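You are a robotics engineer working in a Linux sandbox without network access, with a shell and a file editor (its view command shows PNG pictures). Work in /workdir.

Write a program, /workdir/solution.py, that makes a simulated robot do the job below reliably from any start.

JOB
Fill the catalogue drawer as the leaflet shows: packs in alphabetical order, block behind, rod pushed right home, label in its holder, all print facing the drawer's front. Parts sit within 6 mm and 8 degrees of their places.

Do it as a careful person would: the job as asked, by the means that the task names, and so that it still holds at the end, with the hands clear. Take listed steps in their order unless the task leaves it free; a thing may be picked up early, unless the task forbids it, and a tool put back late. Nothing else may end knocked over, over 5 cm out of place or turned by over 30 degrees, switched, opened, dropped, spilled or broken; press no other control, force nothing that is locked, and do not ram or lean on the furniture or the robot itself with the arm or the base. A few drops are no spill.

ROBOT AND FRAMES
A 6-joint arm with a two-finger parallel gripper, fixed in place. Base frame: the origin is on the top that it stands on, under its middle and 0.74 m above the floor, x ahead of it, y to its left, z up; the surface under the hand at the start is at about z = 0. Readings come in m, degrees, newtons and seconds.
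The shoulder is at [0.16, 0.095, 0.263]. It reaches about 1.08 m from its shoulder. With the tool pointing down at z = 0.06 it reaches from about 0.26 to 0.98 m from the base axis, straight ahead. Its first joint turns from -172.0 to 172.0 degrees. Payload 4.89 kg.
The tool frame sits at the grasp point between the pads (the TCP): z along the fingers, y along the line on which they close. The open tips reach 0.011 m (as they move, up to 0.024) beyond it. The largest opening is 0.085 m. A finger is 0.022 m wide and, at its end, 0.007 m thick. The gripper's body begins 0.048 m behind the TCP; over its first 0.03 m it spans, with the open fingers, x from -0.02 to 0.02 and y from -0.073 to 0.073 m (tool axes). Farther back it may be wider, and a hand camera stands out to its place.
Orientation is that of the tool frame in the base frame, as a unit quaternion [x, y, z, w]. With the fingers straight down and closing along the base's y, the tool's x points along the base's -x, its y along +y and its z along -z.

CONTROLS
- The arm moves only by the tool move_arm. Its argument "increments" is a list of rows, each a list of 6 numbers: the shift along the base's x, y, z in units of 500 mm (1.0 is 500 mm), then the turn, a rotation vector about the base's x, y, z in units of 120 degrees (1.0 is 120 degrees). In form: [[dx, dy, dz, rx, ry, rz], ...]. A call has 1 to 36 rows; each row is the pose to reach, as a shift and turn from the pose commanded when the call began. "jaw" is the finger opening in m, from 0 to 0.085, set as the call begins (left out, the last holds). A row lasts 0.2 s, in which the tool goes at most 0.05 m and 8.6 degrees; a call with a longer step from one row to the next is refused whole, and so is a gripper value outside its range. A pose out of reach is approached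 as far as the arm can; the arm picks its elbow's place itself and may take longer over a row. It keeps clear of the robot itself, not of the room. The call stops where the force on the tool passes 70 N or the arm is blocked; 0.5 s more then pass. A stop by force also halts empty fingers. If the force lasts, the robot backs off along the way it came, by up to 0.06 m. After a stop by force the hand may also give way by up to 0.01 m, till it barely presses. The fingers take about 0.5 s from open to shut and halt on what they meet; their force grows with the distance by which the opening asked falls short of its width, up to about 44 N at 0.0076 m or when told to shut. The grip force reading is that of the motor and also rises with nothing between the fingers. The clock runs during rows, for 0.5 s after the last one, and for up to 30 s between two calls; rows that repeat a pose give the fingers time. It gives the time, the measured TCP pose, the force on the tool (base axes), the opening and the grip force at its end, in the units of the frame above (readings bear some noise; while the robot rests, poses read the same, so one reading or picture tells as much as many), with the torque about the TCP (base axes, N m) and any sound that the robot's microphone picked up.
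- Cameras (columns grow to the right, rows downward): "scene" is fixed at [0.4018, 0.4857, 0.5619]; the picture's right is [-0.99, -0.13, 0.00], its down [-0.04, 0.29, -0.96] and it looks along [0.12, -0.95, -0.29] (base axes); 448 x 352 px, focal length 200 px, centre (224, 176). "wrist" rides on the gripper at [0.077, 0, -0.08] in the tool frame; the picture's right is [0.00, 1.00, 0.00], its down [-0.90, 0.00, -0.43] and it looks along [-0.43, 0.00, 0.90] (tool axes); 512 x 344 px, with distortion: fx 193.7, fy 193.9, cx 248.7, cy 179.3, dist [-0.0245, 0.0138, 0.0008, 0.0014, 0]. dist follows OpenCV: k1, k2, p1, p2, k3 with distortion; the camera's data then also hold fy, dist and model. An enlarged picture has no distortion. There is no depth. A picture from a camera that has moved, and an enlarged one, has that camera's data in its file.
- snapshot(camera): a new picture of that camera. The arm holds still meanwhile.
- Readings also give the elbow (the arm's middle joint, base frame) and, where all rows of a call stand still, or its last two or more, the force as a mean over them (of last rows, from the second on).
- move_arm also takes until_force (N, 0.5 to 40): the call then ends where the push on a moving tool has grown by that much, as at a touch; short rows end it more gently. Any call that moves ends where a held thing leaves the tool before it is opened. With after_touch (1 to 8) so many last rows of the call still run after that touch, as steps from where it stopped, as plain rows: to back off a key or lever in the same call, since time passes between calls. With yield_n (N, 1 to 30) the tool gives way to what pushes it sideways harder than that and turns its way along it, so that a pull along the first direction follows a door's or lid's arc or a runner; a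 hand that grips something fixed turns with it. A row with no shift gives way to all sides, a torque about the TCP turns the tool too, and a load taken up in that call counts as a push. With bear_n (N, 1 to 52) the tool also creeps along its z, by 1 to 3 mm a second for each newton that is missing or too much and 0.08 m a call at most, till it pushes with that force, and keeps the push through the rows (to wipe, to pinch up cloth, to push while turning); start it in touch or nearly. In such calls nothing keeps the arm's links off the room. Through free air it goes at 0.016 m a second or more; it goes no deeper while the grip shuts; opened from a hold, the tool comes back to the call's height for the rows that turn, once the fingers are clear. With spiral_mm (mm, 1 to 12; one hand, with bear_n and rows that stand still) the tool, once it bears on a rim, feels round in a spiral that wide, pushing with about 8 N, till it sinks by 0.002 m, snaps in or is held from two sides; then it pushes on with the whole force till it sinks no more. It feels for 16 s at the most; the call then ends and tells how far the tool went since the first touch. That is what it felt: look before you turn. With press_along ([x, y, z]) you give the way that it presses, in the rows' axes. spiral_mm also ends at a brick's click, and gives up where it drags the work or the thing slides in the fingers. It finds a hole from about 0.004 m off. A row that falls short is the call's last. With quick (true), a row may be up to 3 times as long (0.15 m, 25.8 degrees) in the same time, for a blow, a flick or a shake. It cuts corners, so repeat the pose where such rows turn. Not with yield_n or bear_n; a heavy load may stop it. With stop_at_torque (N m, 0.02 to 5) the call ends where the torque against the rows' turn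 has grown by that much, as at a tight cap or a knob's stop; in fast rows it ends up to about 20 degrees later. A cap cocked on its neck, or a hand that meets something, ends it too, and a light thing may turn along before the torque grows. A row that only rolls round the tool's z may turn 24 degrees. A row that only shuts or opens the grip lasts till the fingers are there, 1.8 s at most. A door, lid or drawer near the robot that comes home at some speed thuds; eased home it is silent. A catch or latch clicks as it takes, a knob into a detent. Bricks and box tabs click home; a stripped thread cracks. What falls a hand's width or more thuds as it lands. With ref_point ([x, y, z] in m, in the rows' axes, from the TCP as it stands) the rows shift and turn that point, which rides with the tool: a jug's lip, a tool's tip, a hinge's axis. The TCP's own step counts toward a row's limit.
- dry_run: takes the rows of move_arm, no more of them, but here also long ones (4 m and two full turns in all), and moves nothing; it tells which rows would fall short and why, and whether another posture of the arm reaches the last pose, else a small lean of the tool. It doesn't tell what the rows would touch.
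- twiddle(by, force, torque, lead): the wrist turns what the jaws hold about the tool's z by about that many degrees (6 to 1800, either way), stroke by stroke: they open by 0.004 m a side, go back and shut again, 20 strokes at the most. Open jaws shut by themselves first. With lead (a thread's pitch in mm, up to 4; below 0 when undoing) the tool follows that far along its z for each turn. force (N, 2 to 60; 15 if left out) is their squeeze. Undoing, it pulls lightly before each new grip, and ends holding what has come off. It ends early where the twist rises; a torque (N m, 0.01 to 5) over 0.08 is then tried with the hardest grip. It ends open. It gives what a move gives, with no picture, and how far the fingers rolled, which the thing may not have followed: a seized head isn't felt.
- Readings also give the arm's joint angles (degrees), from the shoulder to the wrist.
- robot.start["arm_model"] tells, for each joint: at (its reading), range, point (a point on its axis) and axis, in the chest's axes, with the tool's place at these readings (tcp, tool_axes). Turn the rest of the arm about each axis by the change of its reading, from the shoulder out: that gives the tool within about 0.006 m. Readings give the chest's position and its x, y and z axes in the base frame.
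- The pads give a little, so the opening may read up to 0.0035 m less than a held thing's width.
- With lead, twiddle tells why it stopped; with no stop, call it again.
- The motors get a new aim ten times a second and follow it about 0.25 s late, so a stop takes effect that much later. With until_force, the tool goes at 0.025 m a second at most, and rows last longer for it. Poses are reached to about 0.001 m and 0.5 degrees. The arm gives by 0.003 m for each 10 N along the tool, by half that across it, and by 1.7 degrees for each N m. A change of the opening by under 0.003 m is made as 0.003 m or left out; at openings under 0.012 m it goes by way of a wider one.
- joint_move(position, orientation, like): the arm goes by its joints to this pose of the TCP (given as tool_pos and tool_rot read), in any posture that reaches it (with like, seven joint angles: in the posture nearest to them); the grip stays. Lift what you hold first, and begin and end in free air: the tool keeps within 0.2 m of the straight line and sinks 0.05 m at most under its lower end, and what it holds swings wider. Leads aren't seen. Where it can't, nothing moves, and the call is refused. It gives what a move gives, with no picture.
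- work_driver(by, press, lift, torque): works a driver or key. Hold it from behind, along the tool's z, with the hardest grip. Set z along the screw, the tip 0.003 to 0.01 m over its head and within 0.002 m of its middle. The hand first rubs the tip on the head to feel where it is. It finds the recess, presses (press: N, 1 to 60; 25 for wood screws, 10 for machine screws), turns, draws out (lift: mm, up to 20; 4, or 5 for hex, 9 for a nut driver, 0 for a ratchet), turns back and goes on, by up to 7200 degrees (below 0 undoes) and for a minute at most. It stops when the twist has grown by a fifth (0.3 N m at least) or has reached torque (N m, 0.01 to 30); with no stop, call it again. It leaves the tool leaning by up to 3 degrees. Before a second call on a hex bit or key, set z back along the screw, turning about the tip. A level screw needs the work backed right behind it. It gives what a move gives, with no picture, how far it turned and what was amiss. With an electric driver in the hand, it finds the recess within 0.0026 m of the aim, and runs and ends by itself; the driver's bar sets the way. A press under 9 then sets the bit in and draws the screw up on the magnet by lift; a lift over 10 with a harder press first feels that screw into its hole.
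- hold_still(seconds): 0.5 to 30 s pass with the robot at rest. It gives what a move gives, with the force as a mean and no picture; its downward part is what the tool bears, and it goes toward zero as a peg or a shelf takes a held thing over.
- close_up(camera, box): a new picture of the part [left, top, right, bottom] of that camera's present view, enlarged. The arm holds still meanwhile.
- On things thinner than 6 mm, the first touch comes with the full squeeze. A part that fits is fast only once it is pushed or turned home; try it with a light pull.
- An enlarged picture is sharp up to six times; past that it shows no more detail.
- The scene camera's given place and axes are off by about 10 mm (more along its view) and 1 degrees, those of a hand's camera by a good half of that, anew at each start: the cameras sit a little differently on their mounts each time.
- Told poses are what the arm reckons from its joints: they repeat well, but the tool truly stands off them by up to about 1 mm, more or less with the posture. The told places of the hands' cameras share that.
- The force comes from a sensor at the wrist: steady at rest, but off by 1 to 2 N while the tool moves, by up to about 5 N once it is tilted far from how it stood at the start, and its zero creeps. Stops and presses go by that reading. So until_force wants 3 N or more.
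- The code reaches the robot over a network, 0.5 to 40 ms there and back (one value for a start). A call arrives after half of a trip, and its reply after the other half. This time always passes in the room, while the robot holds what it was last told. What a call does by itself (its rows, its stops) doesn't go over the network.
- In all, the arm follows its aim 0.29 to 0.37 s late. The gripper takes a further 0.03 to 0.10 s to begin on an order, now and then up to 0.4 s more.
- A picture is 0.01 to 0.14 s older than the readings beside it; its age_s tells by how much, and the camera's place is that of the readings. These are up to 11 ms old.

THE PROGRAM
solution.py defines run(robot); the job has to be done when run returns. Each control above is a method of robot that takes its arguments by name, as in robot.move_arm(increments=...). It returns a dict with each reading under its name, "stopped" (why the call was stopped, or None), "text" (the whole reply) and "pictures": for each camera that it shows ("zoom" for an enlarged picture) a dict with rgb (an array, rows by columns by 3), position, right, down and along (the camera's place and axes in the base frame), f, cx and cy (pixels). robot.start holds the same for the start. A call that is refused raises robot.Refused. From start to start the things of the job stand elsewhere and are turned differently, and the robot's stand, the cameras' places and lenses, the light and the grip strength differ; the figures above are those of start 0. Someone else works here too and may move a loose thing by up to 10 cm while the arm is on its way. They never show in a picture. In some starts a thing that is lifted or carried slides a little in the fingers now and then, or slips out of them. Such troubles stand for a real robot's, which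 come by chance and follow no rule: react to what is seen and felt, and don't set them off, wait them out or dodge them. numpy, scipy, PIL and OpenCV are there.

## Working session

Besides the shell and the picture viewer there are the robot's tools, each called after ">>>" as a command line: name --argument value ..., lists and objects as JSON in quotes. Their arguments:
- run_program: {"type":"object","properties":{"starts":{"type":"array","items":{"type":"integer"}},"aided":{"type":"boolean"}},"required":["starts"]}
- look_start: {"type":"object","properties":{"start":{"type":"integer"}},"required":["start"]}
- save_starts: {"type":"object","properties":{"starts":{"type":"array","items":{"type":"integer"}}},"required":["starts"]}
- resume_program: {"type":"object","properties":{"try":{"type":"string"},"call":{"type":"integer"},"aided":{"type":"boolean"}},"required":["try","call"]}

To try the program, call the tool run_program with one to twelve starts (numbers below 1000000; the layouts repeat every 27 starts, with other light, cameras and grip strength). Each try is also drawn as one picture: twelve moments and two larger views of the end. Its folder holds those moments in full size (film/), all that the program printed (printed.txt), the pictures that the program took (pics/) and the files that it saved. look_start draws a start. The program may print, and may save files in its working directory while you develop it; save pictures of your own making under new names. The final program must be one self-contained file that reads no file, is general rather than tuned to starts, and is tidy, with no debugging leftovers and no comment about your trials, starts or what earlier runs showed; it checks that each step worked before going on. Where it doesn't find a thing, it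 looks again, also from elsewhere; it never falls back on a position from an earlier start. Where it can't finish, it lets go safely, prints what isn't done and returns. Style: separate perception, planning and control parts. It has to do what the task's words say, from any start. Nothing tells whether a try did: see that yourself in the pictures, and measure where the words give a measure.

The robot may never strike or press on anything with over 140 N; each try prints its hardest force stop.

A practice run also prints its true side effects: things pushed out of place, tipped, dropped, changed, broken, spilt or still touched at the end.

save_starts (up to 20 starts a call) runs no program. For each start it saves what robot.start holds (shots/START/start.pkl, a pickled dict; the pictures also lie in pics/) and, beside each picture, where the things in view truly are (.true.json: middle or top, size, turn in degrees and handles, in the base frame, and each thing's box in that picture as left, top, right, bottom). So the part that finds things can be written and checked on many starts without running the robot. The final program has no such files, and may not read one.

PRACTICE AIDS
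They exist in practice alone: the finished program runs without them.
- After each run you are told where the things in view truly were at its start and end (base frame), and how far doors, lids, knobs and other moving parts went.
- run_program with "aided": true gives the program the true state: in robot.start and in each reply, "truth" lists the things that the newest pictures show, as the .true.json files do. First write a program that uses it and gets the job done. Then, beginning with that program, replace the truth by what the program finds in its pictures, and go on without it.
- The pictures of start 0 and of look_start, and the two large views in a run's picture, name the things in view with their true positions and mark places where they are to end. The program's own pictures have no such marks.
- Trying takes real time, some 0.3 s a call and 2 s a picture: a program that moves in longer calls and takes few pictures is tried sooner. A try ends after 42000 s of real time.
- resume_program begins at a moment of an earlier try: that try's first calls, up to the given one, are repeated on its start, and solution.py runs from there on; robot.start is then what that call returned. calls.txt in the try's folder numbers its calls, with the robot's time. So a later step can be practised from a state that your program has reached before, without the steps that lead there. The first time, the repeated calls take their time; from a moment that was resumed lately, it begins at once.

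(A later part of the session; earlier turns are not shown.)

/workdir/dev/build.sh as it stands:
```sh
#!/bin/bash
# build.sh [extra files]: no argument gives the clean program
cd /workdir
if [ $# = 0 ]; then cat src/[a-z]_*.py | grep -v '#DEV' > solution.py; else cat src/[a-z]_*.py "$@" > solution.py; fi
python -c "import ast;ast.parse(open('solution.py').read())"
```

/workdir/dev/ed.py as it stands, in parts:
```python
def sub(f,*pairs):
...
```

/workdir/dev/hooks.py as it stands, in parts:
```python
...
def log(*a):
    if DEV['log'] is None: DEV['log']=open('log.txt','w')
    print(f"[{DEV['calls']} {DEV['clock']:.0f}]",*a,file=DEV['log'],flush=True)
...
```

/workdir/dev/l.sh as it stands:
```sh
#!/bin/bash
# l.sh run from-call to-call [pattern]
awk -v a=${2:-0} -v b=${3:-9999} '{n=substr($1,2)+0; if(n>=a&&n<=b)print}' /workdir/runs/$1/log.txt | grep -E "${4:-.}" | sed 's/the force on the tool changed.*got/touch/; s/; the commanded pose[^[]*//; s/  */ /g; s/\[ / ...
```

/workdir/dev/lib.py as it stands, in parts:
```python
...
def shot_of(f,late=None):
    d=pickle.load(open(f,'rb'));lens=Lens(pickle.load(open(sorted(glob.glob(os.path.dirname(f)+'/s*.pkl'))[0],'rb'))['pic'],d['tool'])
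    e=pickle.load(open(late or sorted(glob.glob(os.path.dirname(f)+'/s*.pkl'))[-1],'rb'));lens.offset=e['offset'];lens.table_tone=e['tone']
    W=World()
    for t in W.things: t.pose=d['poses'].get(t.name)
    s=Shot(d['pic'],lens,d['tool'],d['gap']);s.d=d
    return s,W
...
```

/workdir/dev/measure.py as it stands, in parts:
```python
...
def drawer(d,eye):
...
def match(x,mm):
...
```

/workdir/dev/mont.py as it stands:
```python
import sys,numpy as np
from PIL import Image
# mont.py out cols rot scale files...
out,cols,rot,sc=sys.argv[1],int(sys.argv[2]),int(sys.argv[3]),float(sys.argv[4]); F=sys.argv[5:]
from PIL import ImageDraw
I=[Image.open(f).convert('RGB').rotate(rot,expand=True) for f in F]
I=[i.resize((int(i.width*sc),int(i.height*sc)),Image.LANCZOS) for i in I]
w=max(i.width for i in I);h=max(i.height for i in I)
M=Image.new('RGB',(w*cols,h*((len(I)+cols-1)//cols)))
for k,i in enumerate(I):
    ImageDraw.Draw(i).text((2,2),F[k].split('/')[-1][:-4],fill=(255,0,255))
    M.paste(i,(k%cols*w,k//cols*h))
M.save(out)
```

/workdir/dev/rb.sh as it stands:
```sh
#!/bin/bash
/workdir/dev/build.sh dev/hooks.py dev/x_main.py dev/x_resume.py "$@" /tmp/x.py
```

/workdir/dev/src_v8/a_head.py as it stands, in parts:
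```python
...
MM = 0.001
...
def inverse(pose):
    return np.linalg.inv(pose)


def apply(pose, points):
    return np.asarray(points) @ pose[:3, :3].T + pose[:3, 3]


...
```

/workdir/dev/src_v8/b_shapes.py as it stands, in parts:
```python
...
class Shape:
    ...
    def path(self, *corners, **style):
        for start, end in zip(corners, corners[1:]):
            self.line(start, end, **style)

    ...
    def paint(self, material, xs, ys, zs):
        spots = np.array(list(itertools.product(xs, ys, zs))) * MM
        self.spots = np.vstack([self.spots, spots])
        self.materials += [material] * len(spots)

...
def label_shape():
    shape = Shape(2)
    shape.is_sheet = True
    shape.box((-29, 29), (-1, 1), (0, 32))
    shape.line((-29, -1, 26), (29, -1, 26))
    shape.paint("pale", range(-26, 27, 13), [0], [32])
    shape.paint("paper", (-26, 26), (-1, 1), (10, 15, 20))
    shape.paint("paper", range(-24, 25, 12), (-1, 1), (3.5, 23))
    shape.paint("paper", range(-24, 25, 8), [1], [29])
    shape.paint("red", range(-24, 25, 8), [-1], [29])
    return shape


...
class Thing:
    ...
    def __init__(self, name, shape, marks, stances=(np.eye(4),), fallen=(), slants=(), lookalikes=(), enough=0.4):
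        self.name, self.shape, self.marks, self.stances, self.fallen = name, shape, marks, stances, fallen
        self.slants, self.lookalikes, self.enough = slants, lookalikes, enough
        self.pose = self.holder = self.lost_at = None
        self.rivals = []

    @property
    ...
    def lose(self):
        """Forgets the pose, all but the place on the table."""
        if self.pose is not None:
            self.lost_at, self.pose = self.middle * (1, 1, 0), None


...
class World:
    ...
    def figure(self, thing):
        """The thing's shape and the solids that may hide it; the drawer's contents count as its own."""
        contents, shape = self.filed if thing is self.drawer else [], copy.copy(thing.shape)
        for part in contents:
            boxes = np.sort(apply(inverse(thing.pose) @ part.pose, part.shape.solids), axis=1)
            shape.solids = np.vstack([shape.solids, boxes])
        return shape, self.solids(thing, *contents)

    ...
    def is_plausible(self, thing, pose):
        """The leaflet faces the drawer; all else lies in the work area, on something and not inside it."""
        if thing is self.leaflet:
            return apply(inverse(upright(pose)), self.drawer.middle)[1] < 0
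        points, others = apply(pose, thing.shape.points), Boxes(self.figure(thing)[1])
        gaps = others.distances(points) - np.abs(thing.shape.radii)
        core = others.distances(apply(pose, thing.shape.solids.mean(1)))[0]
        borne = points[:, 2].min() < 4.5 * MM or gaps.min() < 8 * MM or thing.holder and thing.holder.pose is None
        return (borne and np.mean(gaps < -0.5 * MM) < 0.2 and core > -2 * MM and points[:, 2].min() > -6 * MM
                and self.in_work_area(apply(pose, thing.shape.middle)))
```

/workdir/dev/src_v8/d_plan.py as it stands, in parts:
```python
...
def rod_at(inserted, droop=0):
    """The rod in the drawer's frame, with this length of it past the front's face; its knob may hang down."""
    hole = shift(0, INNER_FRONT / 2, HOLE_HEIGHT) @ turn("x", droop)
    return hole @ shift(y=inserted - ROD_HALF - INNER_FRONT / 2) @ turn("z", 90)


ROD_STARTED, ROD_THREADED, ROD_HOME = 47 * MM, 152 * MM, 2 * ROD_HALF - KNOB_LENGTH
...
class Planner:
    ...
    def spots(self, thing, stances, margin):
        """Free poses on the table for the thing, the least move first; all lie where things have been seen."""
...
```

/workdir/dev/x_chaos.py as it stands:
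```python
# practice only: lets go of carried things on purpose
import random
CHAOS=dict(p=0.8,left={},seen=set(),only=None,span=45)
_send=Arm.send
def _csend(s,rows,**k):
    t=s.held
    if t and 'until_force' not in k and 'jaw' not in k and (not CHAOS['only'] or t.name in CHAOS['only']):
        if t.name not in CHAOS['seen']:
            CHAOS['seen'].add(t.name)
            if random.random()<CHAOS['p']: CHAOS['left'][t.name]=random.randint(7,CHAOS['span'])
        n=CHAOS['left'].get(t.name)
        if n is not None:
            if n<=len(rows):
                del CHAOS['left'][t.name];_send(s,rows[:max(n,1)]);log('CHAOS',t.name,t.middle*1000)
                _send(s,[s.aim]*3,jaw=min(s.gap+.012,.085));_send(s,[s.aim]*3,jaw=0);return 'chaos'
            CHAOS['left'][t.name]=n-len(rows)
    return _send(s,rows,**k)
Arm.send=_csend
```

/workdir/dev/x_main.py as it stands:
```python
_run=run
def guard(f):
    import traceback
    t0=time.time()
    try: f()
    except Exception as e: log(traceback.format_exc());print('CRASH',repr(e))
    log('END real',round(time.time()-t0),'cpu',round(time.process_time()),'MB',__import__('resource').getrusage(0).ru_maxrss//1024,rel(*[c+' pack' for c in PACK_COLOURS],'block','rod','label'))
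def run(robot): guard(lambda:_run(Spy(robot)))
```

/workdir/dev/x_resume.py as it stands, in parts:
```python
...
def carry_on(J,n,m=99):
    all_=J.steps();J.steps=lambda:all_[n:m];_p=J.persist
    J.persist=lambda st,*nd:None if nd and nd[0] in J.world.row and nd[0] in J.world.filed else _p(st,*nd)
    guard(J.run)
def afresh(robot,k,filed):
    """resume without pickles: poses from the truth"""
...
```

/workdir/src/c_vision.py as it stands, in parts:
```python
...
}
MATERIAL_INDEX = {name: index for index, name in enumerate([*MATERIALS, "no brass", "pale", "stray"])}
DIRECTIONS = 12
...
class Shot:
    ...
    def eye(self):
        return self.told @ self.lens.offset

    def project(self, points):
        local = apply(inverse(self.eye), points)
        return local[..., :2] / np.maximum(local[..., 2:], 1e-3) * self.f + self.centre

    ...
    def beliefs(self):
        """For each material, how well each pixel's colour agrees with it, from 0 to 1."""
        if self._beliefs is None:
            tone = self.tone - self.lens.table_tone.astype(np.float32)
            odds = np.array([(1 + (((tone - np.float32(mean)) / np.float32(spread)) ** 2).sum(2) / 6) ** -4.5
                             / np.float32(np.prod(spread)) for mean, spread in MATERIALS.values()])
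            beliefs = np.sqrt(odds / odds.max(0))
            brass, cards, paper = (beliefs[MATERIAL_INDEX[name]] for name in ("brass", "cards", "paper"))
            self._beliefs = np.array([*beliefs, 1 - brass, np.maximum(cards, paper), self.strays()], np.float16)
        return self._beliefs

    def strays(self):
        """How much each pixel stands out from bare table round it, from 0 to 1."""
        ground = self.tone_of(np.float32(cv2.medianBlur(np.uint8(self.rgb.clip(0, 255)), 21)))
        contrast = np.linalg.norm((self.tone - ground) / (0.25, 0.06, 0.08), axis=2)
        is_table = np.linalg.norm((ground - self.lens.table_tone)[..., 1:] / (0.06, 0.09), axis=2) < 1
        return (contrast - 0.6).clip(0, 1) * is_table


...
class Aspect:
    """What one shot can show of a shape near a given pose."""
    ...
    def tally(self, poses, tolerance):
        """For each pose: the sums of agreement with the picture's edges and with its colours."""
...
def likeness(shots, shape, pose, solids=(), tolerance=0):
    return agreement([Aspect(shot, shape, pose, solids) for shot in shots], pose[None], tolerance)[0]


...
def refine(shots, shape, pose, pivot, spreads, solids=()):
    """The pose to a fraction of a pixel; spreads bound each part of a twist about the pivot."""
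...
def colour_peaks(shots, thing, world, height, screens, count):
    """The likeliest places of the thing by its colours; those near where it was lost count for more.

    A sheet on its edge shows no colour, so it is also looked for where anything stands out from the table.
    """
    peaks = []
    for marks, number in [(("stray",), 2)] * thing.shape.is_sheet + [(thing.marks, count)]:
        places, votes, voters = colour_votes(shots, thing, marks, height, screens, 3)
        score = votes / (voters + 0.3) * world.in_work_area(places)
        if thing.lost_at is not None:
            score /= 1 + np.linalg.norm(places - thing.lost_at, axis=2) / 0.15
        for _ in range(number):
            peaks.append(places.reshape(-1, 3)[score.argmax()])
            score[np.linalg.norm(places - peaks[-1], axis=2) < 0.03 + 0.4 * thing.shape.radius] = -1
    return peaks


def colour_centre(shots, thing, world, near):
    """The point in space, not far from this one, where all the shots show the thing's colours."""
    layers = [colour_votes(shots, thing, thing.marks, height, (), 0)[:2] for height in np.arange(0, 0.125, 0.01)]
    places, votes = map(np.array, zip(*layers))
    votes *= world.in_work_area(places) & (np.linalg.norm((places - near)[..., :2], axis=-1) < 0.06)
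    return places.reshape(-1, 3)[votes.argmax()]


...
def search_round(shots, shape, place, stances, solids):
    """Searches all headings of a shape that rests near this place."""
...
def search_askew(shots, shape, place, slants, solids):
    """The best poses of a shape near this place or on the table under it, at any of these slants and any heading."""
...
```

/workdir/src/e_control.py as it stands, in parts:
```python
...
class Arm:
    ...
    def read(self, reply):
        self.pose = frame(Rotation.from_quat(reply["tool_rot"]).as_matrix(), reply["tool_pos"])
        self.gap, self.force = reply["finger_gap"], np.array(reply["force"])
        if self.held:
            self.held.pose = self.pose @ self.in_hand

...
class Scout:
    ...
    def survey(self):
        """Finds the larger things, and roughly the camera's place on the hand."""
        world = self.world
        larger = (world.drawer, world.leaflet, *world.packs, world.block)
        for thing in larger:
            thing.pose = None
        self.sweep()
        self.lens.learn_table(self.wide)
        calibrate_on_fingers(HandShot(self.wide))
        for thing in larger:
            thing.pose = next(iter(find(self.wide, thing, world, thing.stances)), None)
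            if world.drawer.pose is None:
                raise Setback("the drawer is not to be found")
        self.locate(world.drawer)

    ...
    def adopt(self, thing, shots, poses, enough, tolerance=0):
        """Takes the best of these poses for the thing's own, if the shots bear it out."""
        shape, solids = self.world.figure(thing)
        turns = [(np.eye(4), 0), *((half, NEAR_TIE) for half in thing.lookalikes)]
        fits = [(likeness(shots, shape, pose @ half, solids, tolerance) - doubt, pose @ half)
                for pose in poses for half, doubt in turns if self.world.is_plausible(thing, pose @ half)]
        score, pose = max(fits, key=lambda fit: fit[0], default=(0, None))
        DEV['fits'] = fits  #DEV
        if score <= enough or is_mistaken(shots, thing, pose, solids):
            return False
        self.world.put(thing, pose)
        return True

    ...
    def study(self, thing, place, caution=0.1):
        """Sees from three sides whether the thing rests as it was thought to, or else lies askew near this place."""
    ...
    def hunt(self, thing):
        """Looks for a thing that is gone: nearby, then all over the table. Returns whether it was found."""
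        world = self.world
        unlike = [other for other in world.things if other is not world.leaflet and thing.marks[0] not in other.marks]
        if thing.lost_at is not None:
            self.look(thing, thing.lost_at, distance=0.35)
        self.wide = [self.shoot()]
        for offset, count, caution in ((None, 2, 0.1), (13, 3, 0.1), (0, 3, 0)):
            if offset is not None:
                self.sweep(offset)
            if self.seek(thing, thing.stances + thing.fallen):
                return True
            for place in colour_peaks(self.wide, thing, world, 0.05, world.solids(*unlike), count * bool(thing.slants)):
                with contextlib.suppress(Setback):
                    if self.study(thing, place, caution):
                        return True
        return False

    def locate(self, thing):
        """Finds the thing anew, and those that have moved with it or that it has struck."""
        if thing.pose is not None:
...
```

```bash
cd /workdir && cat > dev/t_paper.py <<'E'
exec(open('/workdir/dev/lib.py').read())
import sys
from multiprocessing import Pool
def lines(run):
    out=[]
    for l in open(run+'/log.txt'):
        m=re.match(r'\[(\d+) \d+\] (accept|REJECT) label \[([^\]]*)\] \[([^\]]*)\] (\S+) .*T\[([^\]]*)\] y(\S+) t(\d+)',l)
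        if m and m[3].strip() and os.path.exists(f'{run}/s{int(m[1]):03d}.pkl'):
            p,t=np.array(m[4].split(),float),np.array(m[6].split(),float)
            out.append(dict(run=run,n=int(m[1]),score=float(m[3].split()[0]),p=p,t=t,true=np.linalg.norm(p-t)<3,far=np.linalg.norm(p-t)>50,tilt=int(m[8])))
    return out
ALL=[x for f in sorted(glob.glob('/workdir/runs/*/log.txt')) for x in lines(os.path.dirname(f))]
def fit(x):
    s,W=shot_of(f"{x['run']}/s{x['n']:03d}.pkl",f"{x['run']}/s{x['n']:03d}.pkl");L=W.label;shape,solids=W.figure(L)
    f=search_round([s],shape,x['p']/1000,L.stances+L.fallen,solids)
    f=[e for e in f if W.is_plausible(L,e[1])] or f
    _,pose,pivot=f[0];pose=refine([s],shape,pose,pivot,[0.003,0.003,0.0008*shape.radius,0.0005,0.0005,0.03],solids)
    return s,W,shape,solids,pose
def one(x):
  try:
    s,W,shape,solids,pose=fit(x)
    a=Aspect(s,shape,pose,solids);e,c=a.tally(pose[None],0)[:,0];e/=max(a.weights.sum(),a.least)+4;c=(c+.5)/(len(a.spots)+1)
    sp=a.spots[(a.materials!=MATERIAL_INDEX['red'])&(a.spots[:,1]!=0)]
    if not len(sp): return None
    u=s.project(apply(pose,sp)).round().astype(int);tone=np.median(s.tone[u[:,1],u[:,0]],0)-s.lens.table_tone
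    side='print' if apply(inverse(pose),s.eye[:3,3])[1]<0 else 'back '
    return f"{os.path.basename(x['run']):14s}{x['n']:4d} z{x['t'][2]:3.0f} {side} score {likeness([s],shape,pose,solids):.2f} edges {e:.2f} colour {c:.2f} tone {tone} ground {np.median(s.tone.reshape(-1,3),0)-s.lens.table_tone} table {s.lens.table_tone}"
  except Exception as e: return None
def pick(c,k):
    out=[];seen={}
    for x in ALL:
        if c(x) and seen.setdefault(x['run'],0)<k: seen[x['run']]+=1;out.append(x)
    return out
if __name__=='__main__':
  X=pick(lambda x:x['true'] and x['t'][2]<19,2)+pick(lambda x:x['true'] and x['t'][2]==22,1)[-26:]
  with Pool(6) as p: print('\n'.join(filter(None,p.map(one,X))))
E
OMP_NUM_THREADS=1 python dev/t_paper.py | cut -c1-200
```

```text
029_start9       2 z  1 print score 0.52 edges 0.60 colour 0.81 tone [ 0.39 -0.09  0.13] ground [-0.02  0.01 -0.  ] table [ 4.85  0.15 -0.25]
030_start9       2 z  1 back  score 0.55 edges 0.64 colour 0.81 tone [ 0.37 -0.09  0.13] ground [-0.03  0.01 -0.  ] table [ 4.85  0.15 -0.25]
031_start9       2 z  1 back  score 0.52 edges 0.61 colour 0.81 tone [ 0.37 -0.09  0.13] ground [-0.03  0.01 -0.  ] table [ 4.85  0.15 -0.25]
032_start9       2 z  1 back  score 0.52 edges 0.61 colour 0.81 tone [ 0.37 -0.09  0.13] ground [-0.03  0.01 -0.  ] table [ 4.85  0.15 -0.25]
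033_start9       2 z  1 back  score 0.52 edges 0.61 colour 0.81 tone [ 0.37 -0.09  0.13] ground [-0.03  0.01 -0.  ] table [ 4.85  0.15 -0.25]
034_start9       2 z  1 back  score 0.52 edges 0.61 colour 0.81 tone [ 0.37 -0.09  0.13] ground [-0.03  0.01 -0.  ] table [ 4.85  0.15 -0.25]
034_start9      20 z  1 print score 0.47 edges 0.55 colour 0.81 tone [ 0.36 -0.09  0.13] ground [-0.06  0.01 -0.01] table [ 4.85  0.15 -0.25]
035_start9       6 z  1 print score 0.66 edges 0.77 colour 0.81 tone [ 0.42 -0.09  0.14] ground [-0.    0.01 -0.  ] table [ 4.85  0.15 -0.25]
035_start9      14 z  1 back  score 0.59 edges 0.69 colour 0.81 tone [ 0.35 -0.09  0.13] ground [-0.06  0.01 -0.  ] table [ 4.85  0.15 -0.25]
039_start14     44 z  1 back  score 0.67 edges 0.78 colour 0.80 tone [ 0.23 -0.1   0.16] ground [-0.1  -0.01  0.03] table [ 4.8   0.17 -0.27]
039_start14     52 z  1 back  score 0.67 edges 0.78 colour 0.81 tone [ 0.26 -0.11  0.16] ground [-0.08 -0.01  0.02] table [ 4.8   0.17 -0.27]
041_start14      2 z  1 back  score 0.65 edges 0.76 colour 0.81 tone [ 0.12 -0.11  0.16] ground [-0.22 -0.    0.02] table [ 4.8   0.17 -0.27]
041_start14      4 z  1 print score 0.58 edges 0.68 colour 0.81 tone [ 0.27 -0.1   0.14] ground [-0.11 -0.    0.01] table [ 4.8   0.17 -0.27]
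053_start123    32 z  1 back  score 0.66 edges 0.77 colour 0.81 tone [ 0.46 -0.09  0.11] ground [ 0.07  0.01 -0.03] table [ 4.83  0.17 -0.25]
053_start123    44 z  1 back  score 0.74 edges 0.87 colour 0.81 tone [ 0.45 -0.09  0.11] ground [ 0.05  0.01 -0.03] table [ 4.83  0.17 -0.25]
058_start156    13 z 16 back  score 0.65 edges 0.79 colour 0.76 tone [-0.41 -0.06  0.1 ] ground [-0.14  0.   -0.01] table [ 5.06  0.09 -0.18]
058_start156    26 z 16 print score 0.52 edges 0.76 colour 0.59 tone [ 0.2  -0.05  0.07] ground [-0.12  0.01 -0.02] table [ 5.06  0.09 -0.18]
061_start123    10 z  1 back  score 0.71 edges 0.83 colour 0.81 tone [ 0.44 -0.09  0.12] ground [ 0.06  0.01 -0.03] table [ 4.83  0.17 -0.25]
061_start123    22 z  1 back  score 0.69 edges 0.81 colour 0.81 tone [ 0.47 -0.09  0.12] ground [ 0.08  0.01 -0.03] table [ 4.83  0.17 -0.25]
062_start123     4 z  1 back  score 0.72 edges 0.84 colour 0.81 tone [ 0.42 -0.09  0.12] ground [ 0.03  0.01 -0.03] table [ 4.83  0.17 -0.25]
062_start123    24 z  1 back  score 0.66 edges 0.77 colour 0.81 tone [ 0.45 -0.09  0.11] ground [ 0.06  0.01 -0.03] table [ 4.83  0.17 -0.25]
066_start186   458 z 16 print score 0.66 edges 0.70 colour 0.94 tone [ 0.22 -0.07  0.1 ] ground [-0.05  0.   -0.01] table [ 4.73  0.17 -0.3 ]
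066_start186   471 z 16 print score 0.67 edges 0.71 colour 0.93 tone [ 0.17 -0.07  0.11] ground [-0.12 -0.    0.  ] table [ 4.73  0.17 -0.3 ]
076_start210   374 z 16 print score 0.67 edges 0.84 colour 0.72 tone [-0.41 -0.04  0.09] ground [-0.08  0.01 -0.03] table [ 4.91  0.12 -0.23]
076_start210   386 z 16 print score 0.65 edges 0.84 colour 0.70 tone [-0.4  -0.05  0.09] ground [-0.06  0.01 -0.03] table [ 4.91  0.12 -0.23]
088_start318   376 z  1 back  score 0.60 edges 0.70 colour 0.81 tone [ 0.39 -0.09  0.13] ground [-0.02  0.01 -0.01] table [ 4.85 -0.04 -0.16]
088_start318   388 z  1 print score 0.61 edges 0.71 colour 0.81 tone [ 0.32 -0.09  0.13] ground [-0.11  0.01 -0.02] table [ 4.85 -0.04 -0.16]
100_start416    56 z 16 back  score 0.33 edges 0.80 colour 0.21 tone [-0.59  0.   -0.01] ground [-0.09  0.   -0.01] table [ 4.79  0.1  -0.17]
100_start416    87 z 16 print score 0.79 edges 0.80 colour 0.98 tone [ 0.23 -0.09  0.12] ground [-0.06  0.   -0.01] table [ 4.79  0.1  -0.17]
104_start418    64 z  1 back  score 0.35 edges 0.81 colour 0.24 tone [ 0.35 -0.07  0.04] ground [ 0.11  0.   -0.02] table [ 4.79  0.04 -0.13]
104_start418    67 z  1 back  score 0.30 edges 0.68 colour 0.26 tone [ 0.35 -0.06  0.04] ground [ 0.09  0.01 -0.02] table [ 4.79  0.04 -0.13]
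079_start216    69 z 22 print score 0.79 edges 0.82 colour 0.94 tone [ 0.23 -0.11  0.15] ground [-0.15  0.02  0.01] table [ 4.95  0.09 -0.2 ]
079_start217    68 z 22 back  score 0.28 edges 0.67 colour 0.22 tone [-1.05  0.14 -0.25] ground [-0.04 -0.01  0.02] table [ 4.72  0.1  -0.17]
079_start218    72 z 22 print score 0.56 edges 0.63 colour 0.84 tone [-0.07 -0.07  0.09] ground [-0.37  0.01  0.02] table [ 4.83  0.17 -0.28]
079_start219    68 z 22 back  score 0.32 edges 0.77 colour 0.22 tone [-0.86  0.15 -0.21] ground [-0.22  0.01  0.01] table [ 4.94  0.16 -0.26]
079_start220    67 z 22 back  score 0.34 edges 0.81 colour 0.23 tone [-0.83  0.14 -0.22] ground [-0.14 -0.    0.02] table [ 4.81  0.16 -0.15]
079_start221    68 z 22 back  score 0.31 edges 0.75 colour 0.23 tone [-0.84  0.08 -0.13] ground [-0.1  -0.    0.01] table [ 4.82  0.12 -0.21]
088_start316    68 z 22 print score 0.70 edges 0.76 colour 0.89 tone [ 0.25 -0.08  0.1 ] ground [-0.2   0.    0.02] table [ 4.89  0.13 -0.21]
088_start317    68 z 22 back  score 0.36 edges 0.87 colour 0.22 tone [-0.8   0.13 -0.09] ground [-0.29  0.01  0.02] table [ 4.88  0.13 -0.23]
088_start318    81 z 22 print score 0.74 edges 0.78 colour 0.94 tone [ 0.18 -0.08  0.13] ground [-0.26  0.02  0.01] table [ 4.85 -0.04 -0.16]
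088_start319    69 z 22 print score 0.81 edges 0.86 colour 0.92 tone [ 0.14 -0.07  0.11] ground [-0.26  0.01  0.01] table [ 4.9   0.15 -0.25]
088_start320    68 z 22 print score 0.84 edges 0.85 colour 0.98 tone [ 0.35 -0.09  0.11] ground [-0.02 -0.01  0.01] table [ 4.83  0.14 -0.2 ]
088_start321    68 z 22 back  score 0.36 edges 0.84 colour 0.23 tone [-0.75  0.06 -0.07] ground [-0.13 -0.01  0.02] table [ 4.83  0.09 -0.14]
088_start336    78 z 22 back  score 0.32 edges 0.75 colour 0.23 tone [-0.9   0.13 -0.25] ground [-0.2  -0.02  0.05] table [ 4.81  0.13 -0.17]
088_start363    78 z 22 print score 0.75 edges 0.79 colour 0.94 tone [ 0.3  -0.1   0.14] ground [-0.06  0.    0.01] table [ 4.81  0.12 -0.2 ]
093_start324    69 z 22 print score 0.65 edges 0.66 colour 0.98 tone [ 0.17 -0.11  0.15] ground [-0.21  0.01  0.01] table [ 4.77  0.15 -0.26]
093_start326    71 z 22 print score 0.61 edges 0.72 colour 0.78 tone [-0.   -0.07  0.08] ground [-0.34  0.    0.02] table [ 4.71  0.14 -0.26]
093_start330    68 z 22 back  score 0.35 edges 0.80 colour 0.25 tone [-0.62  0.02 -0.  ] ground [-0.39  0.02  0.02] table [ 4.9   0.19 -0.28]
093_start331    71 z 22 print score 0.75 edges 0.76 colour 0.98 tone [ 0.38 -0.09  0.12] ground [-0.06 -0.    0.01] table [ 4.7   0.17 -0.25]
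093_start332    68 z 22 print score 0.49 edges 0.63 colour 0.71 tone [ 0.13 -0.04  0.08] ground [-0.35  0.01  0.02] table [ 4.8   0.15 -0.3 ]
093_start333    69 z 22 print score 0.65 edges 0.66 colour 0.98 tone [ 0.28 -0.08  0.12] ground [-0.07  0.01 -0.01] table [ 4.89  0.19 -0.28]
093_start334    69 z 22 back  score 0.34 edges 0.75 colour 0.26 tone [-0.7   0.01  0.03] ground [-0.11  0.01 -0.01] table [ 4.9   0.17 -0.21]
093_start335    68 z 22 print score 0.68 edges 0.72 colour 0.92 tone [ 0.31 -0.09  0.11] ground [-0.12 -0.    0.02] table [ 4.73  0.13 -0.22]
101_start403    44 z 22 print score 0.57 edges 0.78 colour 0.64 tone [ 0.46 -0.07  0.06] ground [-0.07 -0.    0.  ] table [ 4.68  0.15 -0.19]
102_start405    41 z 22 print score 0.76 edges 0.79 colour 0.94 tone [ 0.08 -0.1   0.13] ground [-0.31  0.01  0.01] table [ 4.83  0.16 -0.27]
103_start424    41 z 22 print score 0.69 edges 0.77 colour 0.87 tone [ 0.22 -0.07  0.1 ] ground [-0.18  0.01 -0.01] table [ 5.11  0.09 -0.16]
104_start418    43 z 22 print score 0.50 edges 0.62 colour 0.74 tone [ 0.44 -0.07  0.09] ground [ 0.02 -0.    0.01] table [ 4.79  0.04 -0.13]
```

```bash
cd /workdir && python - <<'E'
exec(open('/workdir/dev/ed.py').read())
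sub('src/c_vision.py',
('"no brass", "pale", "stray"])}','"no brass", "pale", "off-white", "stray"])}'),
('''            self._beliefs = np.array([*beliefs, 1 - brass, np.maximum(cards, paper), self.strays()], np.float16)
''','''            pale, off_white = np.maximum(cards, paper), np.maximum(0.75 * cards, paper)
            self._beliefs = np.array([*beliefs, 1 - brass, pale, off_white, self.strays()], np.float16)
'''))
sub('src/b_shapes.py',
('''    shape.paint("paper", (-26, 26), (-1, 1), (10, 15, 20))
    shape.paint("paper", range(-24, 25, 12), (-1, 1), (3.5, 23))
    shape.paint("paper", range(-24, 25, 8), [1], [29])
''','''    shape.paint("off-white", (-26, 26), (-1, 1), (10, 15, 20))
    shape.paint("off-white", range(-24, 25, 12), (-1, 1), (3.5, 23))
    shape.paint("off-white", range(-24, 25, 8), [1], [29])
'''),
('''        borne = points[:, 2].min() < 4.5 * MM or gaps.min() < 8 * MM or thing.holder and thing.holder.pose is None
''','''        on_unseen_holder = thing.holder and thing.holder.pose is None and points[:, 2].min() < 0.016
        borne = points[:, 2].min() < 4.5 * MM or gaps.min() < 8 * MM or on_unseen_holder
'''))
E
cat > dev/t_paper2.py <<'E'
__name__='__main__'
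exec(open('/workdir/dev/t_paper.py').read().split("if __name__")[0])
def threes(run):
    out=[]
    for l in open(run+'/log.txt'):
        m=re.match(r'\[(\d+) \d+\] (accept3|REJECT3) label \[([^\]]*)\] \[([^\]]*)\] (\S+) .*T\[([^\]]*)\] y(\S+) t(\d+)',l)
        if m and m[3].strip() and int(m[1]) not in [x['n'] for x in out]:
            out.append(dict(run=run,n=int(m[1]),score=float(m[3].split()[0]),p=np.array(m[4].split(),float),t=np.array(m[6].split(),float)))
    return out
def three(x):
  try:
    F=[f for f in sorted(glob.glob(x['run']+'/s*.pkl'),key=lambda f:int(f.split('/s')[-1][:-4])) if int(f.split('/s')[-1][:-4])<=x['n']][-3:]
    S=[shot_of(f,f)[0] for f in F];W=shot_of(F[-1],F[-1])[1];L=W.label;L.pose=None;shape,solids=W.figure(L)
    P=[p for p in search_askew(S,shape,colour_centre(S,L,W,x['p']/1000),L.slants,solids) if W.is_plausible(L,p)]
    sc,p=max([(likeness(S,shape,p,solids,MM),p) for p in P],key=lambda e:e[0],default=(0,np.eye(4)));m=apply(p,shape.middle)*1000
    return f"{os.path.basename(x['run'])} {x['n']:4d} old {x['score']:.2f} new {sc:.2f} {'TRUE ' if np.linalg.norm(m-x['t'])<5 else 'false'} {m.round()}"
  except Exception as e: return repr(e)
X=[x for r in ('101_start403','100_start416','088_start318','103_start424') for x in threes('/workdir/runs/'+r)]+threes('/workdir/runs/104_start418')[:22]
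print(len(X))
with Pool(6) as p: print('\n'.join(filter(None,p.map(three,X))))
with Pool(6) as p: print('\n'.join(filter(None,p.map(one,[x for x in ALL if x['true'] and '104_' in x['run']][:6]))))
E
time OMP_NUM_THREADS=1 python dev/t_paper2.py | cut -c1-130
```

```text
Still running in the background as job /tmp/bash_jobs.1000/449055ac285c (pid 1073).
```

```bash
cat /tmp/bash_jobs.1000/449055ac285c/stdout /tmp/bash_jobs.1000/449055ac285c/stderr; nproc
```

```text
29
101_start403  114 old 0.70 new 0.78 TRUE  [324. 431.  98.]
100_start416   74 old 0.40 new 0.00 false [-0.  0. 16.]
100_start416   84 old 0.60 new 0.61 TRUE  [355. 223.  16.]
088_start318  385 old 0.79 new 0.79 TRUE  [ 371. -394.    1.]
088_start318  462 old 0.82 new 0.82 TRUE  [ 521. -305.   97.]
088_start318  509 old 0.81 new 0.81 TRUE  [ 522. -299.   97.]
103_start424   72 old 0.48 new 0.65 TRUE  [ 171. -385.   23.]
104_start418   88 old 0.67 new 0.82 false [507. 561.  31.]
104_start418  116 old 0.10 new 0.00 false [-0.  0. 16.]
104_start418  187 old 0.41 new 0.74 TRUE  [448. 273.   1.]
104_start418  199 old 0.22 new 0.41 false [ 182. -176.   18.]
104_start418  223 old 0.32 new 0.49 false [381. 463. 101.]
104_start418  241 old 0.40 new 0.00 false [-0.  0. 16.]
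104_start418  250 old 0.56 new 0.65 false [377. 473.  99.]
104_start418  293 old 0.43 new 0.75 TRUE  [448. 273.   1.]
104_start418  305 old 0.24 new 0.39 false [ 180. -117.   22.]
104_start418  317 old 0.42 new 0.45 false [ 180. -117.   15.]
104_start418  338 old 0.56 new 0.00 false [-0.  0. 16.]
104_start418  371 old 0.41 new 0.72 TRUE  [448. 273.   2.]
104_start418  404 old 0.45 new 0.00 false [-0.  0. 16.]
104_start418  413 old 0.47 new 0.66 false [364. 465. 100.]
104_start418  444 old 0.43 new 0.74 TRUE  [448. 273.   1.]
104_start418  460 old 0.43 new 0.46 false [ 180. -115.   19.]
104_start418  482 old 0.54 new 0.00 false [-0.  0. 16.]
104_start418  500 old 0.55 new 0.00 false [-0.  0. 16.]
104_start418  509 old 0.42 new 0.00 false [-0.  0. 16.]
104_start418  552 old 0.42 new 0.73 TRUE  [448. 273.   2.]
104_start418  567 old 0.46 new 0.46 false [ 180. -115.   17.]
104_start418  588 old 0.57 new 0.00 false [-0.  0. 16.]
104_start418    43 z 22 print score 0.51 edges 0.62 colour 0.75 tone [ 0.44 -0.07  0.09] ground [ 0.02 -0.    0.01] table [ 4.79  
104_start418    64 z  1 back  score 0.65 edges 0.81 colour 0.74 tone [ 0.35 -0.07  0.04] ground [ 0.11  0.   -0.02] table [ 4.79  
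104_start418    67 z  1 back  score 0.55 edges 0.68 colour 0.74 tone [ 0.36 -0.07  0.04] ground [ 0.09  0.01 -0.02] table [ 4.79  
104_start418   177 z  1 back  score 0.71 edges 0.85 colour 0.78 tone [ 0.32 -0.07  0.05] ground [ 0.07  0.01 -0.02] table [ 4.79  
104_start418   283 z  1 back  score 0.73 edges 0.87 colour 0.78 tone [ 0.25 -0.07  0.05] ground [-0.    0.01 -0.02] table [ 4.79  

real	14m55.923s
user	28m47.542s
sys	0m5.450s
2
```

```bash
cd /workdir && cat > dev/t_median.py <<'E'
exec(open('/workdir/dev/lib.py').read())
from multiprocessing import Pool
num=lambda f:int(f.split('/s')[-1][:-4])
def threes(run):
    for l in open(run+'/log.txt'):
        m=re.match(r'\[(\d+) \d+\] accept3 ([a-z ]+) \[([^\]]*)\] \[([^\]]*)\] (\S+) .*T\[([^\]]*)\] y(\S+) t(\d+)',l)
        if m: yield dict(run=run,n=int(m[1]),name=m[2],p=np.array(m[4].split(),float),t=np.array(m[6].split(),float),tilt=int(m[8]))
def three(x):
  try:
    A=sorted(glob.glob(x['run']+'/s*.pkl'),key=num);F=[f for f in A if num(f)<=x['n']][-3:];nxt=[f for f in A if num(f)>x['n']][0]
    S=[shot_of(f,f)[0] for f in F];W=shot_of(nxt,nxt)[1];T=next(t for t in W.things if t.name==x['name']);shape,solids=W.figure(T)
    if np.linalg.norm(T.middle*1000-x['p'])>4: return None
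    one=[likeness([s],shape,T.pose,solids,MM) for s in S];al=likeness(S,shape,T.pose,solids,MM)
    return al-np.median(one),f"{os.path.basename(x['run'])} {x['n']:4d} {x['name']} tilt {x['tilt']} all {al:.2f} {np.array(one)} {'TRUE' if np.linalg.norm(x['p']-x['t'])<8 else 'false'}"
  except Exception as e: return None
X=[x for f in sorted(glob.glob('/workdir/runs/*/log.txt')) if int(f.split('/')[-2][:3])>=60 for x in threes(os.path.dirname(f)) if x['tilt'] not in (0,90) or x['name'] in ('label',)]
print(len(X))
with Pool(2) as p: R=sorted(filter(None,p.map(three,X[-120:])))
print(len(R));print('\n'.join(f'{d:.2f} {s}' for d,s in R[-12:]))
E
time OMP_NUM_THREADS=1 timeout 550 python dev/t_median.py | cut -c1-130
```

```text
79
75
0.15 104_start418  830 label tilt 90 all 0.57 [0.42 0.38 0.43] false
0.15 104_start418  338 label tilt 90 all 0.56 [0.42 0.39 0.41] false
0.16 104_start418 1327 label tilt 90 all 0.55 [0.4  0.38 0.43] false
0.16 104_start418  588 label tilt 90 all 0.58 [0.42 0.38 0.45] false
0.16 104_start418 2825 label tilt 90 all 0.56 [0.43 0.4  0.38] false
0.16 104_start418 2046 label tilt 90 all 0.57 [0.4  0.39 0.45] false
0.17 104_start418 2571 label tilt 90 all 0.61 [0.43 0.46 0.45] false
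0.21 104_start418 2928 label tilt 90 all 0.63 [0.26 0.82 0.42] false
0.25 104_start418 1482 label tilt 90 all 0.72 [0.12 0.47 0.77] false
0.26 104_start418 2879 label tilt 90 all 0.61 [0.29 0.78 0.35] false
0.66 064_start179 1112 label tilt 0 all 0.66 [0.   0.66 0.  ] false
0.67 104_start418   88 label tilt 90 all 0.67 [0.7 0.  0. ] false
real	0m27.786s
user	0m49.815s
sys	0m1.680s
```

```bash
cd /workdir && sed -i "s/for d,s in R\[-12:\]/for d,s in [r for r in R if 'TRUE' in r[1]][-6:]/" dev/t_median.py && OMP_NUM_THREADS=1 timeout 550 python dev/t_median.py | cut -c1-130; grep -n -A8 "^def likeness" src/c_vision.py; grep -n "persist" dev/*.py | head
```

```text
79
75
0.04 101_start403  114 label tilt 0 all 0.78 [0.74 0.79 0.73] TRUE
0.05 069_start197  263 rod tilt 2 all 0.60 [0.55 0.56 0.66] TRUE
0.05 064_start170  243 rod tilt 2 all 0.56 [0.51 0.64 0.5 ] TRUE
0.05 076_start210  383 label tilt 0 all 0.62 [0.78 0.57 0.56] TRUE
0.07 074_start206   75 rod tilt 2 all 0.62 [0.55 0.69 0.55] TRUE
0.07 076_start211  223 block tilt 33 all 0.62 [0.77 0.56 0.5 ] TRUE
260:def likeness(shots, shape, pose, solids=(), tolerance=0):
261-    return agreement([Aspect(shot, shape, pose, solids) for shot in shots], pose[None], tolerance)[0]
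262-
263-
264-def is_mistaken(shots, thing, pose, solids):
265-    """Whether one of the thing's rivals explains the shots better at this pose."""
266-    scores = [max(likeness(shots, other.shape, pose @ half, solids, MM) for half in (np.eye(4), *other.lookalikes))
267-              for other in (thing, *thing.rivals)]
268-    return max(scores) > scores[0] + NEAR_TIE
dev/hooks.py:59:wrap_(Job,'persist',None,lambda s,step,*a:log('STEP',getattr(step,'__name__',None) or step.args,'cpu',round(time.process_time())))
dev/x_resume.py:14:    all_=J.steps();J.steps=lambda:all_[n:m];_p=J.persist
dev/x_resume.py:15:    J.persist=lambda st,*nd:None if nd and nd[0] in J.world.row and nd[0] in J.world.filed else _p(st,*nd)
```

```bash
cd /workdir && python - <<'E'
exec(open('/workdir/dev/ed.py').read())
sub('src/c_vision.py',
('''def is_mistaken(shots''','''def consensus(shots, *fit):
    """The likeness, as far as most of the shots bear it out."""
    return min(likeness(shots, *fit), np.median([likeness([shot], *fit) for shot in shots]) + 0.1)


def is_mistaken(shots'''),
('''    """The likeliest places of the thing by its colours; those near where it was lost count for more.

''','''    """The likeliest places of the thing by its colours: near where it was lost, and not yet searched in vain.

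'''),
('''        for _ in range(number):
''','''        for place in thing.missed_at:
            score[np.linalg.norm((places - place)[..., :2], axis=2) < 0.04] *= 0.7
        for _ in range(number):
'''))
sub('src/b_shapes.py',
('''        self.rivals = []
''','''        self.rivals, self.missed_at = [], []
'''),
('''            self.lost_at, self.pose = self.middle * (1, 1, 0), None
''','''            self.lost_at, self.pose, self.missed_at = self.middle * (1, 1, 0), None, []
'''))
sub('src/e_control.py',
('fits = [(likeness(shots, shape, pose @ half','fits = [(consensus(shots, shape, pose @ half'),
('''        world = self.world
        unlike = [''','''        if len(thing.missed_at) > 40:
            return False
        world, missed_at = self.world, []
        unlike = ['''),
('''                    if self.study(thing, place, caution):
                        return True
        return False
''','''                    if self.study(thing, place, caution):
                        return True
                missed_at.append(place)
        thing.missed_at += missed_at
        return False
'''))
E
cat > /tmp/x.py <<'E'
def run(robot):
    J=afresh(robot,418,7);W=J.world
    W.rod.pose=W.drawer.pose@rod_at(ROD_HOME)
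    CHAOS.update(p=1,only=['label'],span=15,seen={'label'},left={'label':19})
    _h=J.scout.hunt;n=[0]
    def hunt(t):
        r=_h(t);n[0]+=not r
        if n[0]>1: raise SystemExit
        return r
    J.scout.hunt=hunt
    carry_on(J,13,14)
E
dev/rb.sh dev/x_chaos.py
```

```text
(no output)
```

>>> resume_program --try "098_start418" --call 351 --aided true

```text
start 418: the program ran to its end; ended at 779 s after 124 calls; force stops 0; side effects: none; picture: runs/105_start418/film.png
truly, at the start (base frame, m): oak catalogue drawer middle [0.344, 0.498, 0.048], turned -155.0 degrees; red card pack middle [0.489, 0.27, 0.046], turned -37.0 degrees; yellow card pack middle [0.178, 0.862, 0.046], turned -69.0 degrees; green card pack middle [0.417, 0.755, 0.046], turned -149.0 degrees; blue card pack middle [0.107, 0.681, 0.046], turned -72.0 degrees; purple card pack middle [0.451, 0.884, 0.046], turned -14.0 degrees; follower block middle [0.304, 0.707, 0.048], turned -77.0 degrees; brass card rod middle [0.262, 0.192, 0.02], turned -27.0 degrees; drawer label middle [0.444, 0.098, 0.022], turned -99.0 degrees; slotted label stand middle [0.444, 0.098, 0.007], turned -99.0 degrees; catalogue leaflet middle [0.616, 0.566, 0.133], turned -87.0 degrees; rod rest middle [0.261, 0.192, 0.012], turned -117.0 degrees
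truly, at the end (base frame, m): oak catalogue drawer middle [0.345, 0.495, 0.048], turned -154.0 degrees; red card pack middle [0.326, 0.536, 0.052], turned -154.0 degrees; yellow card pack middle [0.336, 0.514, 0.052], turned -154.0 degrees; green card pack middle [0.346, 0.493, 0.052], turned -154.0 degrees; blue card pack middle [0.358, 0.47, 0.052], turned -154.0 degrees; purple card pack middle [0.367, 0.446, 0.052], turned -154.0 degrees; follower block middle [0.379, 0.425, 0.054], turned 26.0 degrees; brass card rod middle [0.346, 0.495, 0.017], turned -154.0 degrees; drawer label middle [0.311, 0.567, 0.081], turned -154.0 degrees; catalogue leaflet middle [0.616, 0.566, 0.133], turned -87.0 degrees
The drawer is filled.
```

```bash
cd /workdir && dev/l.sh 105_start418 0 9999 'SETBACK|CHAOS|gripped|label|Error' | cut -c1-150 | head -30; sed -i "s/robot,418/robot,408/;s/'label':19/'label':17/" /tmp/x.py; dev/rb.sh dev/x_chaos.py
```

```text
[40 653] STEP fit_label cpu 7
[43 658] accept label [0.56] [443.95 98.03 22.01] -98.7 T[444. 98. 22.] y-99.0 t0
[46 660] accept label [0.75] [443.73 98.14 22.01] -98.7 T[444. 98. 22.] y-99.0 t0
[50 670] gripped label 0.002 [0. 0.1 1.1] [0.14 0.03 -0.5 0.02 0.16 -0.22]
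[55 676] CHAOS label [463.18 263.09 147.61]
[57 678] SETBACK the label slipped out of the fingers
[64 689] REJECT label [0.36 0.32 0.31] [463.38 263.1 16. ] -120.1 T[463. 264. 16.] y-120.0 t0
[67 693] accept label [0.7 0.59 0.51] [462.98 263.52 16.01] -120.1 T[463. 264. 16.] y-120.0 t0
[76 705] accept3 label [0.61] [462.91 263.4 15.74] -120.1 T[463. 264. 16.] y-120.0 t0
[79 710] accept label [0.81] [463.07 263.77 16.01] -120.2 T[463. 264. 16.] y-120.0 t0
[82 712] accept label [0.67] [462.91 263.26 16.01] -120.2 T[463. 264. 16.] y-120.0 t0
[86 722] gripped label 0.002 [-0.6 0. 0.7] [-0.11 0.26 -0.09 0.11 0.06 0.07]
[124 779] measure label 0.74 [-0.38 -0.03 -10.94 0. 0.16 -0. ] R[-1. -1.9 81. ] y0.0 t0
```

>>> resume_program --try "097_start408" --call 339 --aided true

```text
start 408: the program ran to its end; ended at 2279 s after 1042 calls; force stops 0; side effects: none; picture: runs/106_start408/film.png
truly, at the start (base frame, m): oak catalogue drawer middle [0.552, -0.314, 0.048], turned 23.0 degrees; red card pack middle [0.322, -0.293, 0.046], turned -135.0 degrees; yellow card pack middle [0.893, -0.103, 0.046], turned -149.0 degrees; green card pack middle [0.748, -0.428, 0.046], turned 21.0 degrees; blue card pack middle [0.669, -0.117, 0.046], turned 122.0 degrees; purple card pack middle [0.924, -0.442, 0.046], turned 76.0 degrees; follower block middle [0.794, -0.241, 0.048], turned 179.0 degrees; brass card rod middle [0.37, -0.124, 0.02], turned -99.0 degrees; drawer label middle [0.218, -0.274, 0.022], turned -173.0 degrees; rod rest middle [0.37, -0.124, 0.012], turned 171.0 degrees
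truly, at the end (base frame, m): oak catalogue drawer middle [0.55, -0.314, 0.048], turned 67.0 degrees; red card pack middle [0.592, -0.333, 0.052], turned 67.0 degrees; yellow card pack middle [0.571, -0.321, 0.052], turned 67.0 degrees; green card pack middle [0.548, -0.312, 0.052], turned 67.0 degrees; blue card pack middle [0.525, -0.302, 0.052], turned 67.0 degrees; purple card pack middle [0.502, -0.292, 0.052], turned 67.0 degrees; follower block middle [0.48, -0.282, 0.054], turned -113.0 degrees; brass card rod middle [0.549, -0.313, 0.017], turned 67.0 degrees; drawer label middle [0.623, -0.345, 0.081], turned 67.0 degrees; catalogue leaflet middle [0.475, -0.606, 0.133], turned 179.0 degrees
The drawer is filled.
```

```bash
cd /workdir && dev/l.sh 106_start408 0 9999 'SETBACK|CHAOS|gripped|label|Error' | cut -c1-150 | head -30; grep " 67[0-9]\.[0-9] s\| 68[0-3]\.[0-9] s" runs/104_start418/calls.txt | head; sed -i "s/robot,408/robot,418/;s/left={'label':17}/left={}/" /tmp/x.py; dev/rb.sh dev/x_chaos.py
```

```text
[38 623] STEP fit_label cpu 7
[41 627] accept label [0.56] [217.29 -275.25 22. ] -172.7 T[218. -274. 22.] y-173.0 t0
[44 631] accept label [0.75] [217.52 -275.37 22.01] -172.7 T[218. -274. 22.] y-173.0 t0
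[48 640] gripped label 0.002 [0. -0.2 0.9] [0.31 -0.11 0. 0.23 0.01 0.26]
[53 645] CHAOS label [247.63 -301.6 149.11]
[55 648] SETBACK the label slipped out of the fingers
[62 657] accept label [0.52 0.49 0.37] [247.85 -293.08 1. ] 1.2 [-0. 1. -0.] T[249. -291. 9.] y-179.0 t66
[71 668] accept3 label [0.7] [249.28 -291.75 8.02] 1.3 [-0.05 0.95 -0.29] T[249. -291. 9.] y-179.0 t66
[74 674] accept label [0.64] [248.73 -292.65 8.02] 1.4 [-0.05 0.95 -0.29] T[249. -291. 9.] y-179.0 t66
[77 677] accept label [0.78] [248.59 -291.72 8.02] 1.3 [-0.05 0.95 -0.29] T[249. -291. 9.] y-179.0 t66
[80 682] accept label [0.67] [249.2 -291.12 8.04] 1.1 [-0.05 0.95 -0.29] T[249. -291. 9.] y-179.0 t66
[92 712] gripped label 0.058 [0.7 1.5 0. ] [-3.3 0.13 1.39 -0.15 -0.23 0.05]
[93 713] SETDOWN label [0.25 -0.28 0. ] [0. 1. 0.]
[106 734] accept label [0.61] [248.69 -294.19 1. ] 7.3 [0. 1. -0.] T[248. -293. 8.] y-173.0 t64
[115 744] accept3 label [0.74] [247.96 -294.1 7.23] 7.5 [-0.01 0.92 -0.38] T[248. -293. 8.] y-173.0 t64
[118 750] accept label [0.73] [247.62 -294.38 7.24] 7.2 [-0.01 0.92 -0.38] T[248. -293. 8.] y-173.0 t64
[121 753] accept label [0.73] [247.44 -293.7 7.25] 7.5 [-0.01 0.92 -0.38] T[248. -293. 8.] y-173.0 t64
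[124 758] accept label [0.75] [247.95 -293.2 7.27] 7.6 [-0.01 0.92 -0.38] T[248. -293. 8.] y-173.0 t64
[133 781] gripped label 0.058 [1. 0.7 0.6] [-2.78 -0.17 1.19 -0.04 0. 0.01]
[134 782] SETDOWN label [0.25 -0.28 0. ] [0. 1. 0.]
[147 803] accept label [0.53] [245.64 -292.77 1. ] 7.8 [-0. 1. -0.] T[247. -292. 8.] y-172.0 t63
[156 813] accept3 label [0.69] [247.43 -292.72 7.23] 7.8 [0. 0.95 -0.32] T[247. -292. 8.] y-172.0 t63
[159 819] accept label [0.6] [247.09 -292.84 7.24] 7.7 [0. 0.95 -0.32] T[247. -292. 8.] y-172.0 t63
[162 822] accept label [0.73] [247.05 -292.38 7.23] 7.8 [0. 0.95 -0.32] T[247. -292. 8.] y-172.0 t63
[165 827] accept label [0.75] [247.32 -291.69 7.24] 7.3 [0. 0.95 -0.32] T[247. -292. 8.] y-172.0 t63
[172 848] gripped label 0.058 [2.2 1.3 7.4] [-3.39 0.11 2.32 0.12 -0.17 -0.07]
[173 849] SETDOWN label [0.24 -0.28 0. ] [0. 1. 0.]
[186 870] accept label [0.52] [245.15 -291.15 0.99] 7.8 [-0. 1. -0.] T[247. -290. 9.] y-172.0 t61
[195 880] accept3 label [0.64] [247.33 -290.87 7.99] 5.9 [0.08 0.94 -0.34] T[247. -290. 9.] y-172.0 t61
[198 886] accept label [0.59] [245.8 -290.84 7.99] 8.3 [0.08 0.94 -0.34] T[247. -290. 9.] y-172.0 t61
404 672.2 s move_arm
405 672.3 s dry_run
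406 673.9 s move_arm
407 675.3 s move_arm
408 676.7 s move_arm
409 678.9 s move_arm
410 679.1 s dry_run
411 681.1 s move_arm
412 681.1 s snapshot
413 683.6 s dry_run
```

```bash
cd /workdir && dev/l.sh 106_start408 190 9999 'SETBACK|SETDOWN|gripped|accept3|Error|DRAG' | cut -c1-130 | awk 'NR<8 || NR>52'; python dev/mont.py /tmp/m.png 6 0 0.48 $(ls runs/106_start408/pics/*_zoom.png | sort -V | sed -n 9,20p) $(ls runs/106_start408/pics/*_zoom.png | sort -V | tail -12)
```

```text
[195 880] accept3 label [0.64] [247.33 -290.87 7.99] 5.9 [0.08 0.94 -0.34] T[247. -290. 9.] y-172.0 t61
[213 912] gripped label 0.058 [2.3 1.8 -0.6] [-1.99 -0.17 0.46 0.19 -0.05 0.1 ]
[214 914] SETDOWN label [0.24 -0.27 0. ] [0. 1. 0.]
[236 944] accept3 label [0.7] [246.57 -294.04 7.73] 7.7 [-0. 0.93 -0.37] T[246. -293. 8.] y-172.0 t65
[257 988] gripped label 0.058 [0.5 1.3 0.4] [-3.37 -0.52 2.16 -0.05 -0. 0.04]
[258 989] SETDOWN label [0.24 -0.28 0. ] [0. 1. 0.]
[280 1020] accept3 label [0.68] [246.38 -293.14 9.04] 7.8 [-0. 0.94 -0.34] T[246. -292. 8.] y-172.0 t63
[845 1943] accept3 label [0.71] [272.13 -283.82 7.41] 136.0 [0.22 0.98 -0.01] T[272. -283. 8.] y136.0 t90
[866 1978] gripped label 0.0 [0.2 0.4 0.2] [-0.79 -1.1 -2.9 -0.2 0.3 0.27]
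[867 1980] SETBACK the fingers missed the label
[882 1999] accept3 label [0.68] [256.74 -270.66 7.1 ] 132.6 [0.11 0.97 -0.19] T[257. -270. 8.] y133.0 t102
[891 2010] SETBACK the label is not where it was
[903 2024] accept3 label [0.68] [256.77 -270.67 7.33] 132.6 [0.12 0.97 -0.19] T[257. -270. 8.] y133.0 t102
[924 2058] gripped label 0.0 [-0.2 0.3 -0.5] [0.82 0.19 -2. -0.22 -0. 0.1 ]
[925 2059] SETBACK the fingers missed the label
[946 2086] accept3 label [0.72] [239.73 -253.12 0.61] 125.0 [-0.01 1. -0.01] T[240. -252. 1.] y125.0 t90
[965 2123] gripped label 0.058 [-2.5 -1.3 -1.8] [0.01 0.39 -0.7 -0.26 0.03 0.05]
[966 2125] SETDOWN label [0.24 -0.25 0. ] [0. -0.24 0.97]
[987 2159] accept3 label [0.71 0.71 0.71] [234.96 -259.31 7.98] 132.3 [-0.01 -0.89 0.46] T[235. -258. 8.] y132.0 t62
[1000 2217] gripped label 0.058 [-0.2 -0.4 0.3] [2.05 0.04 5.53 -0.33 -0.11 0.15]
```

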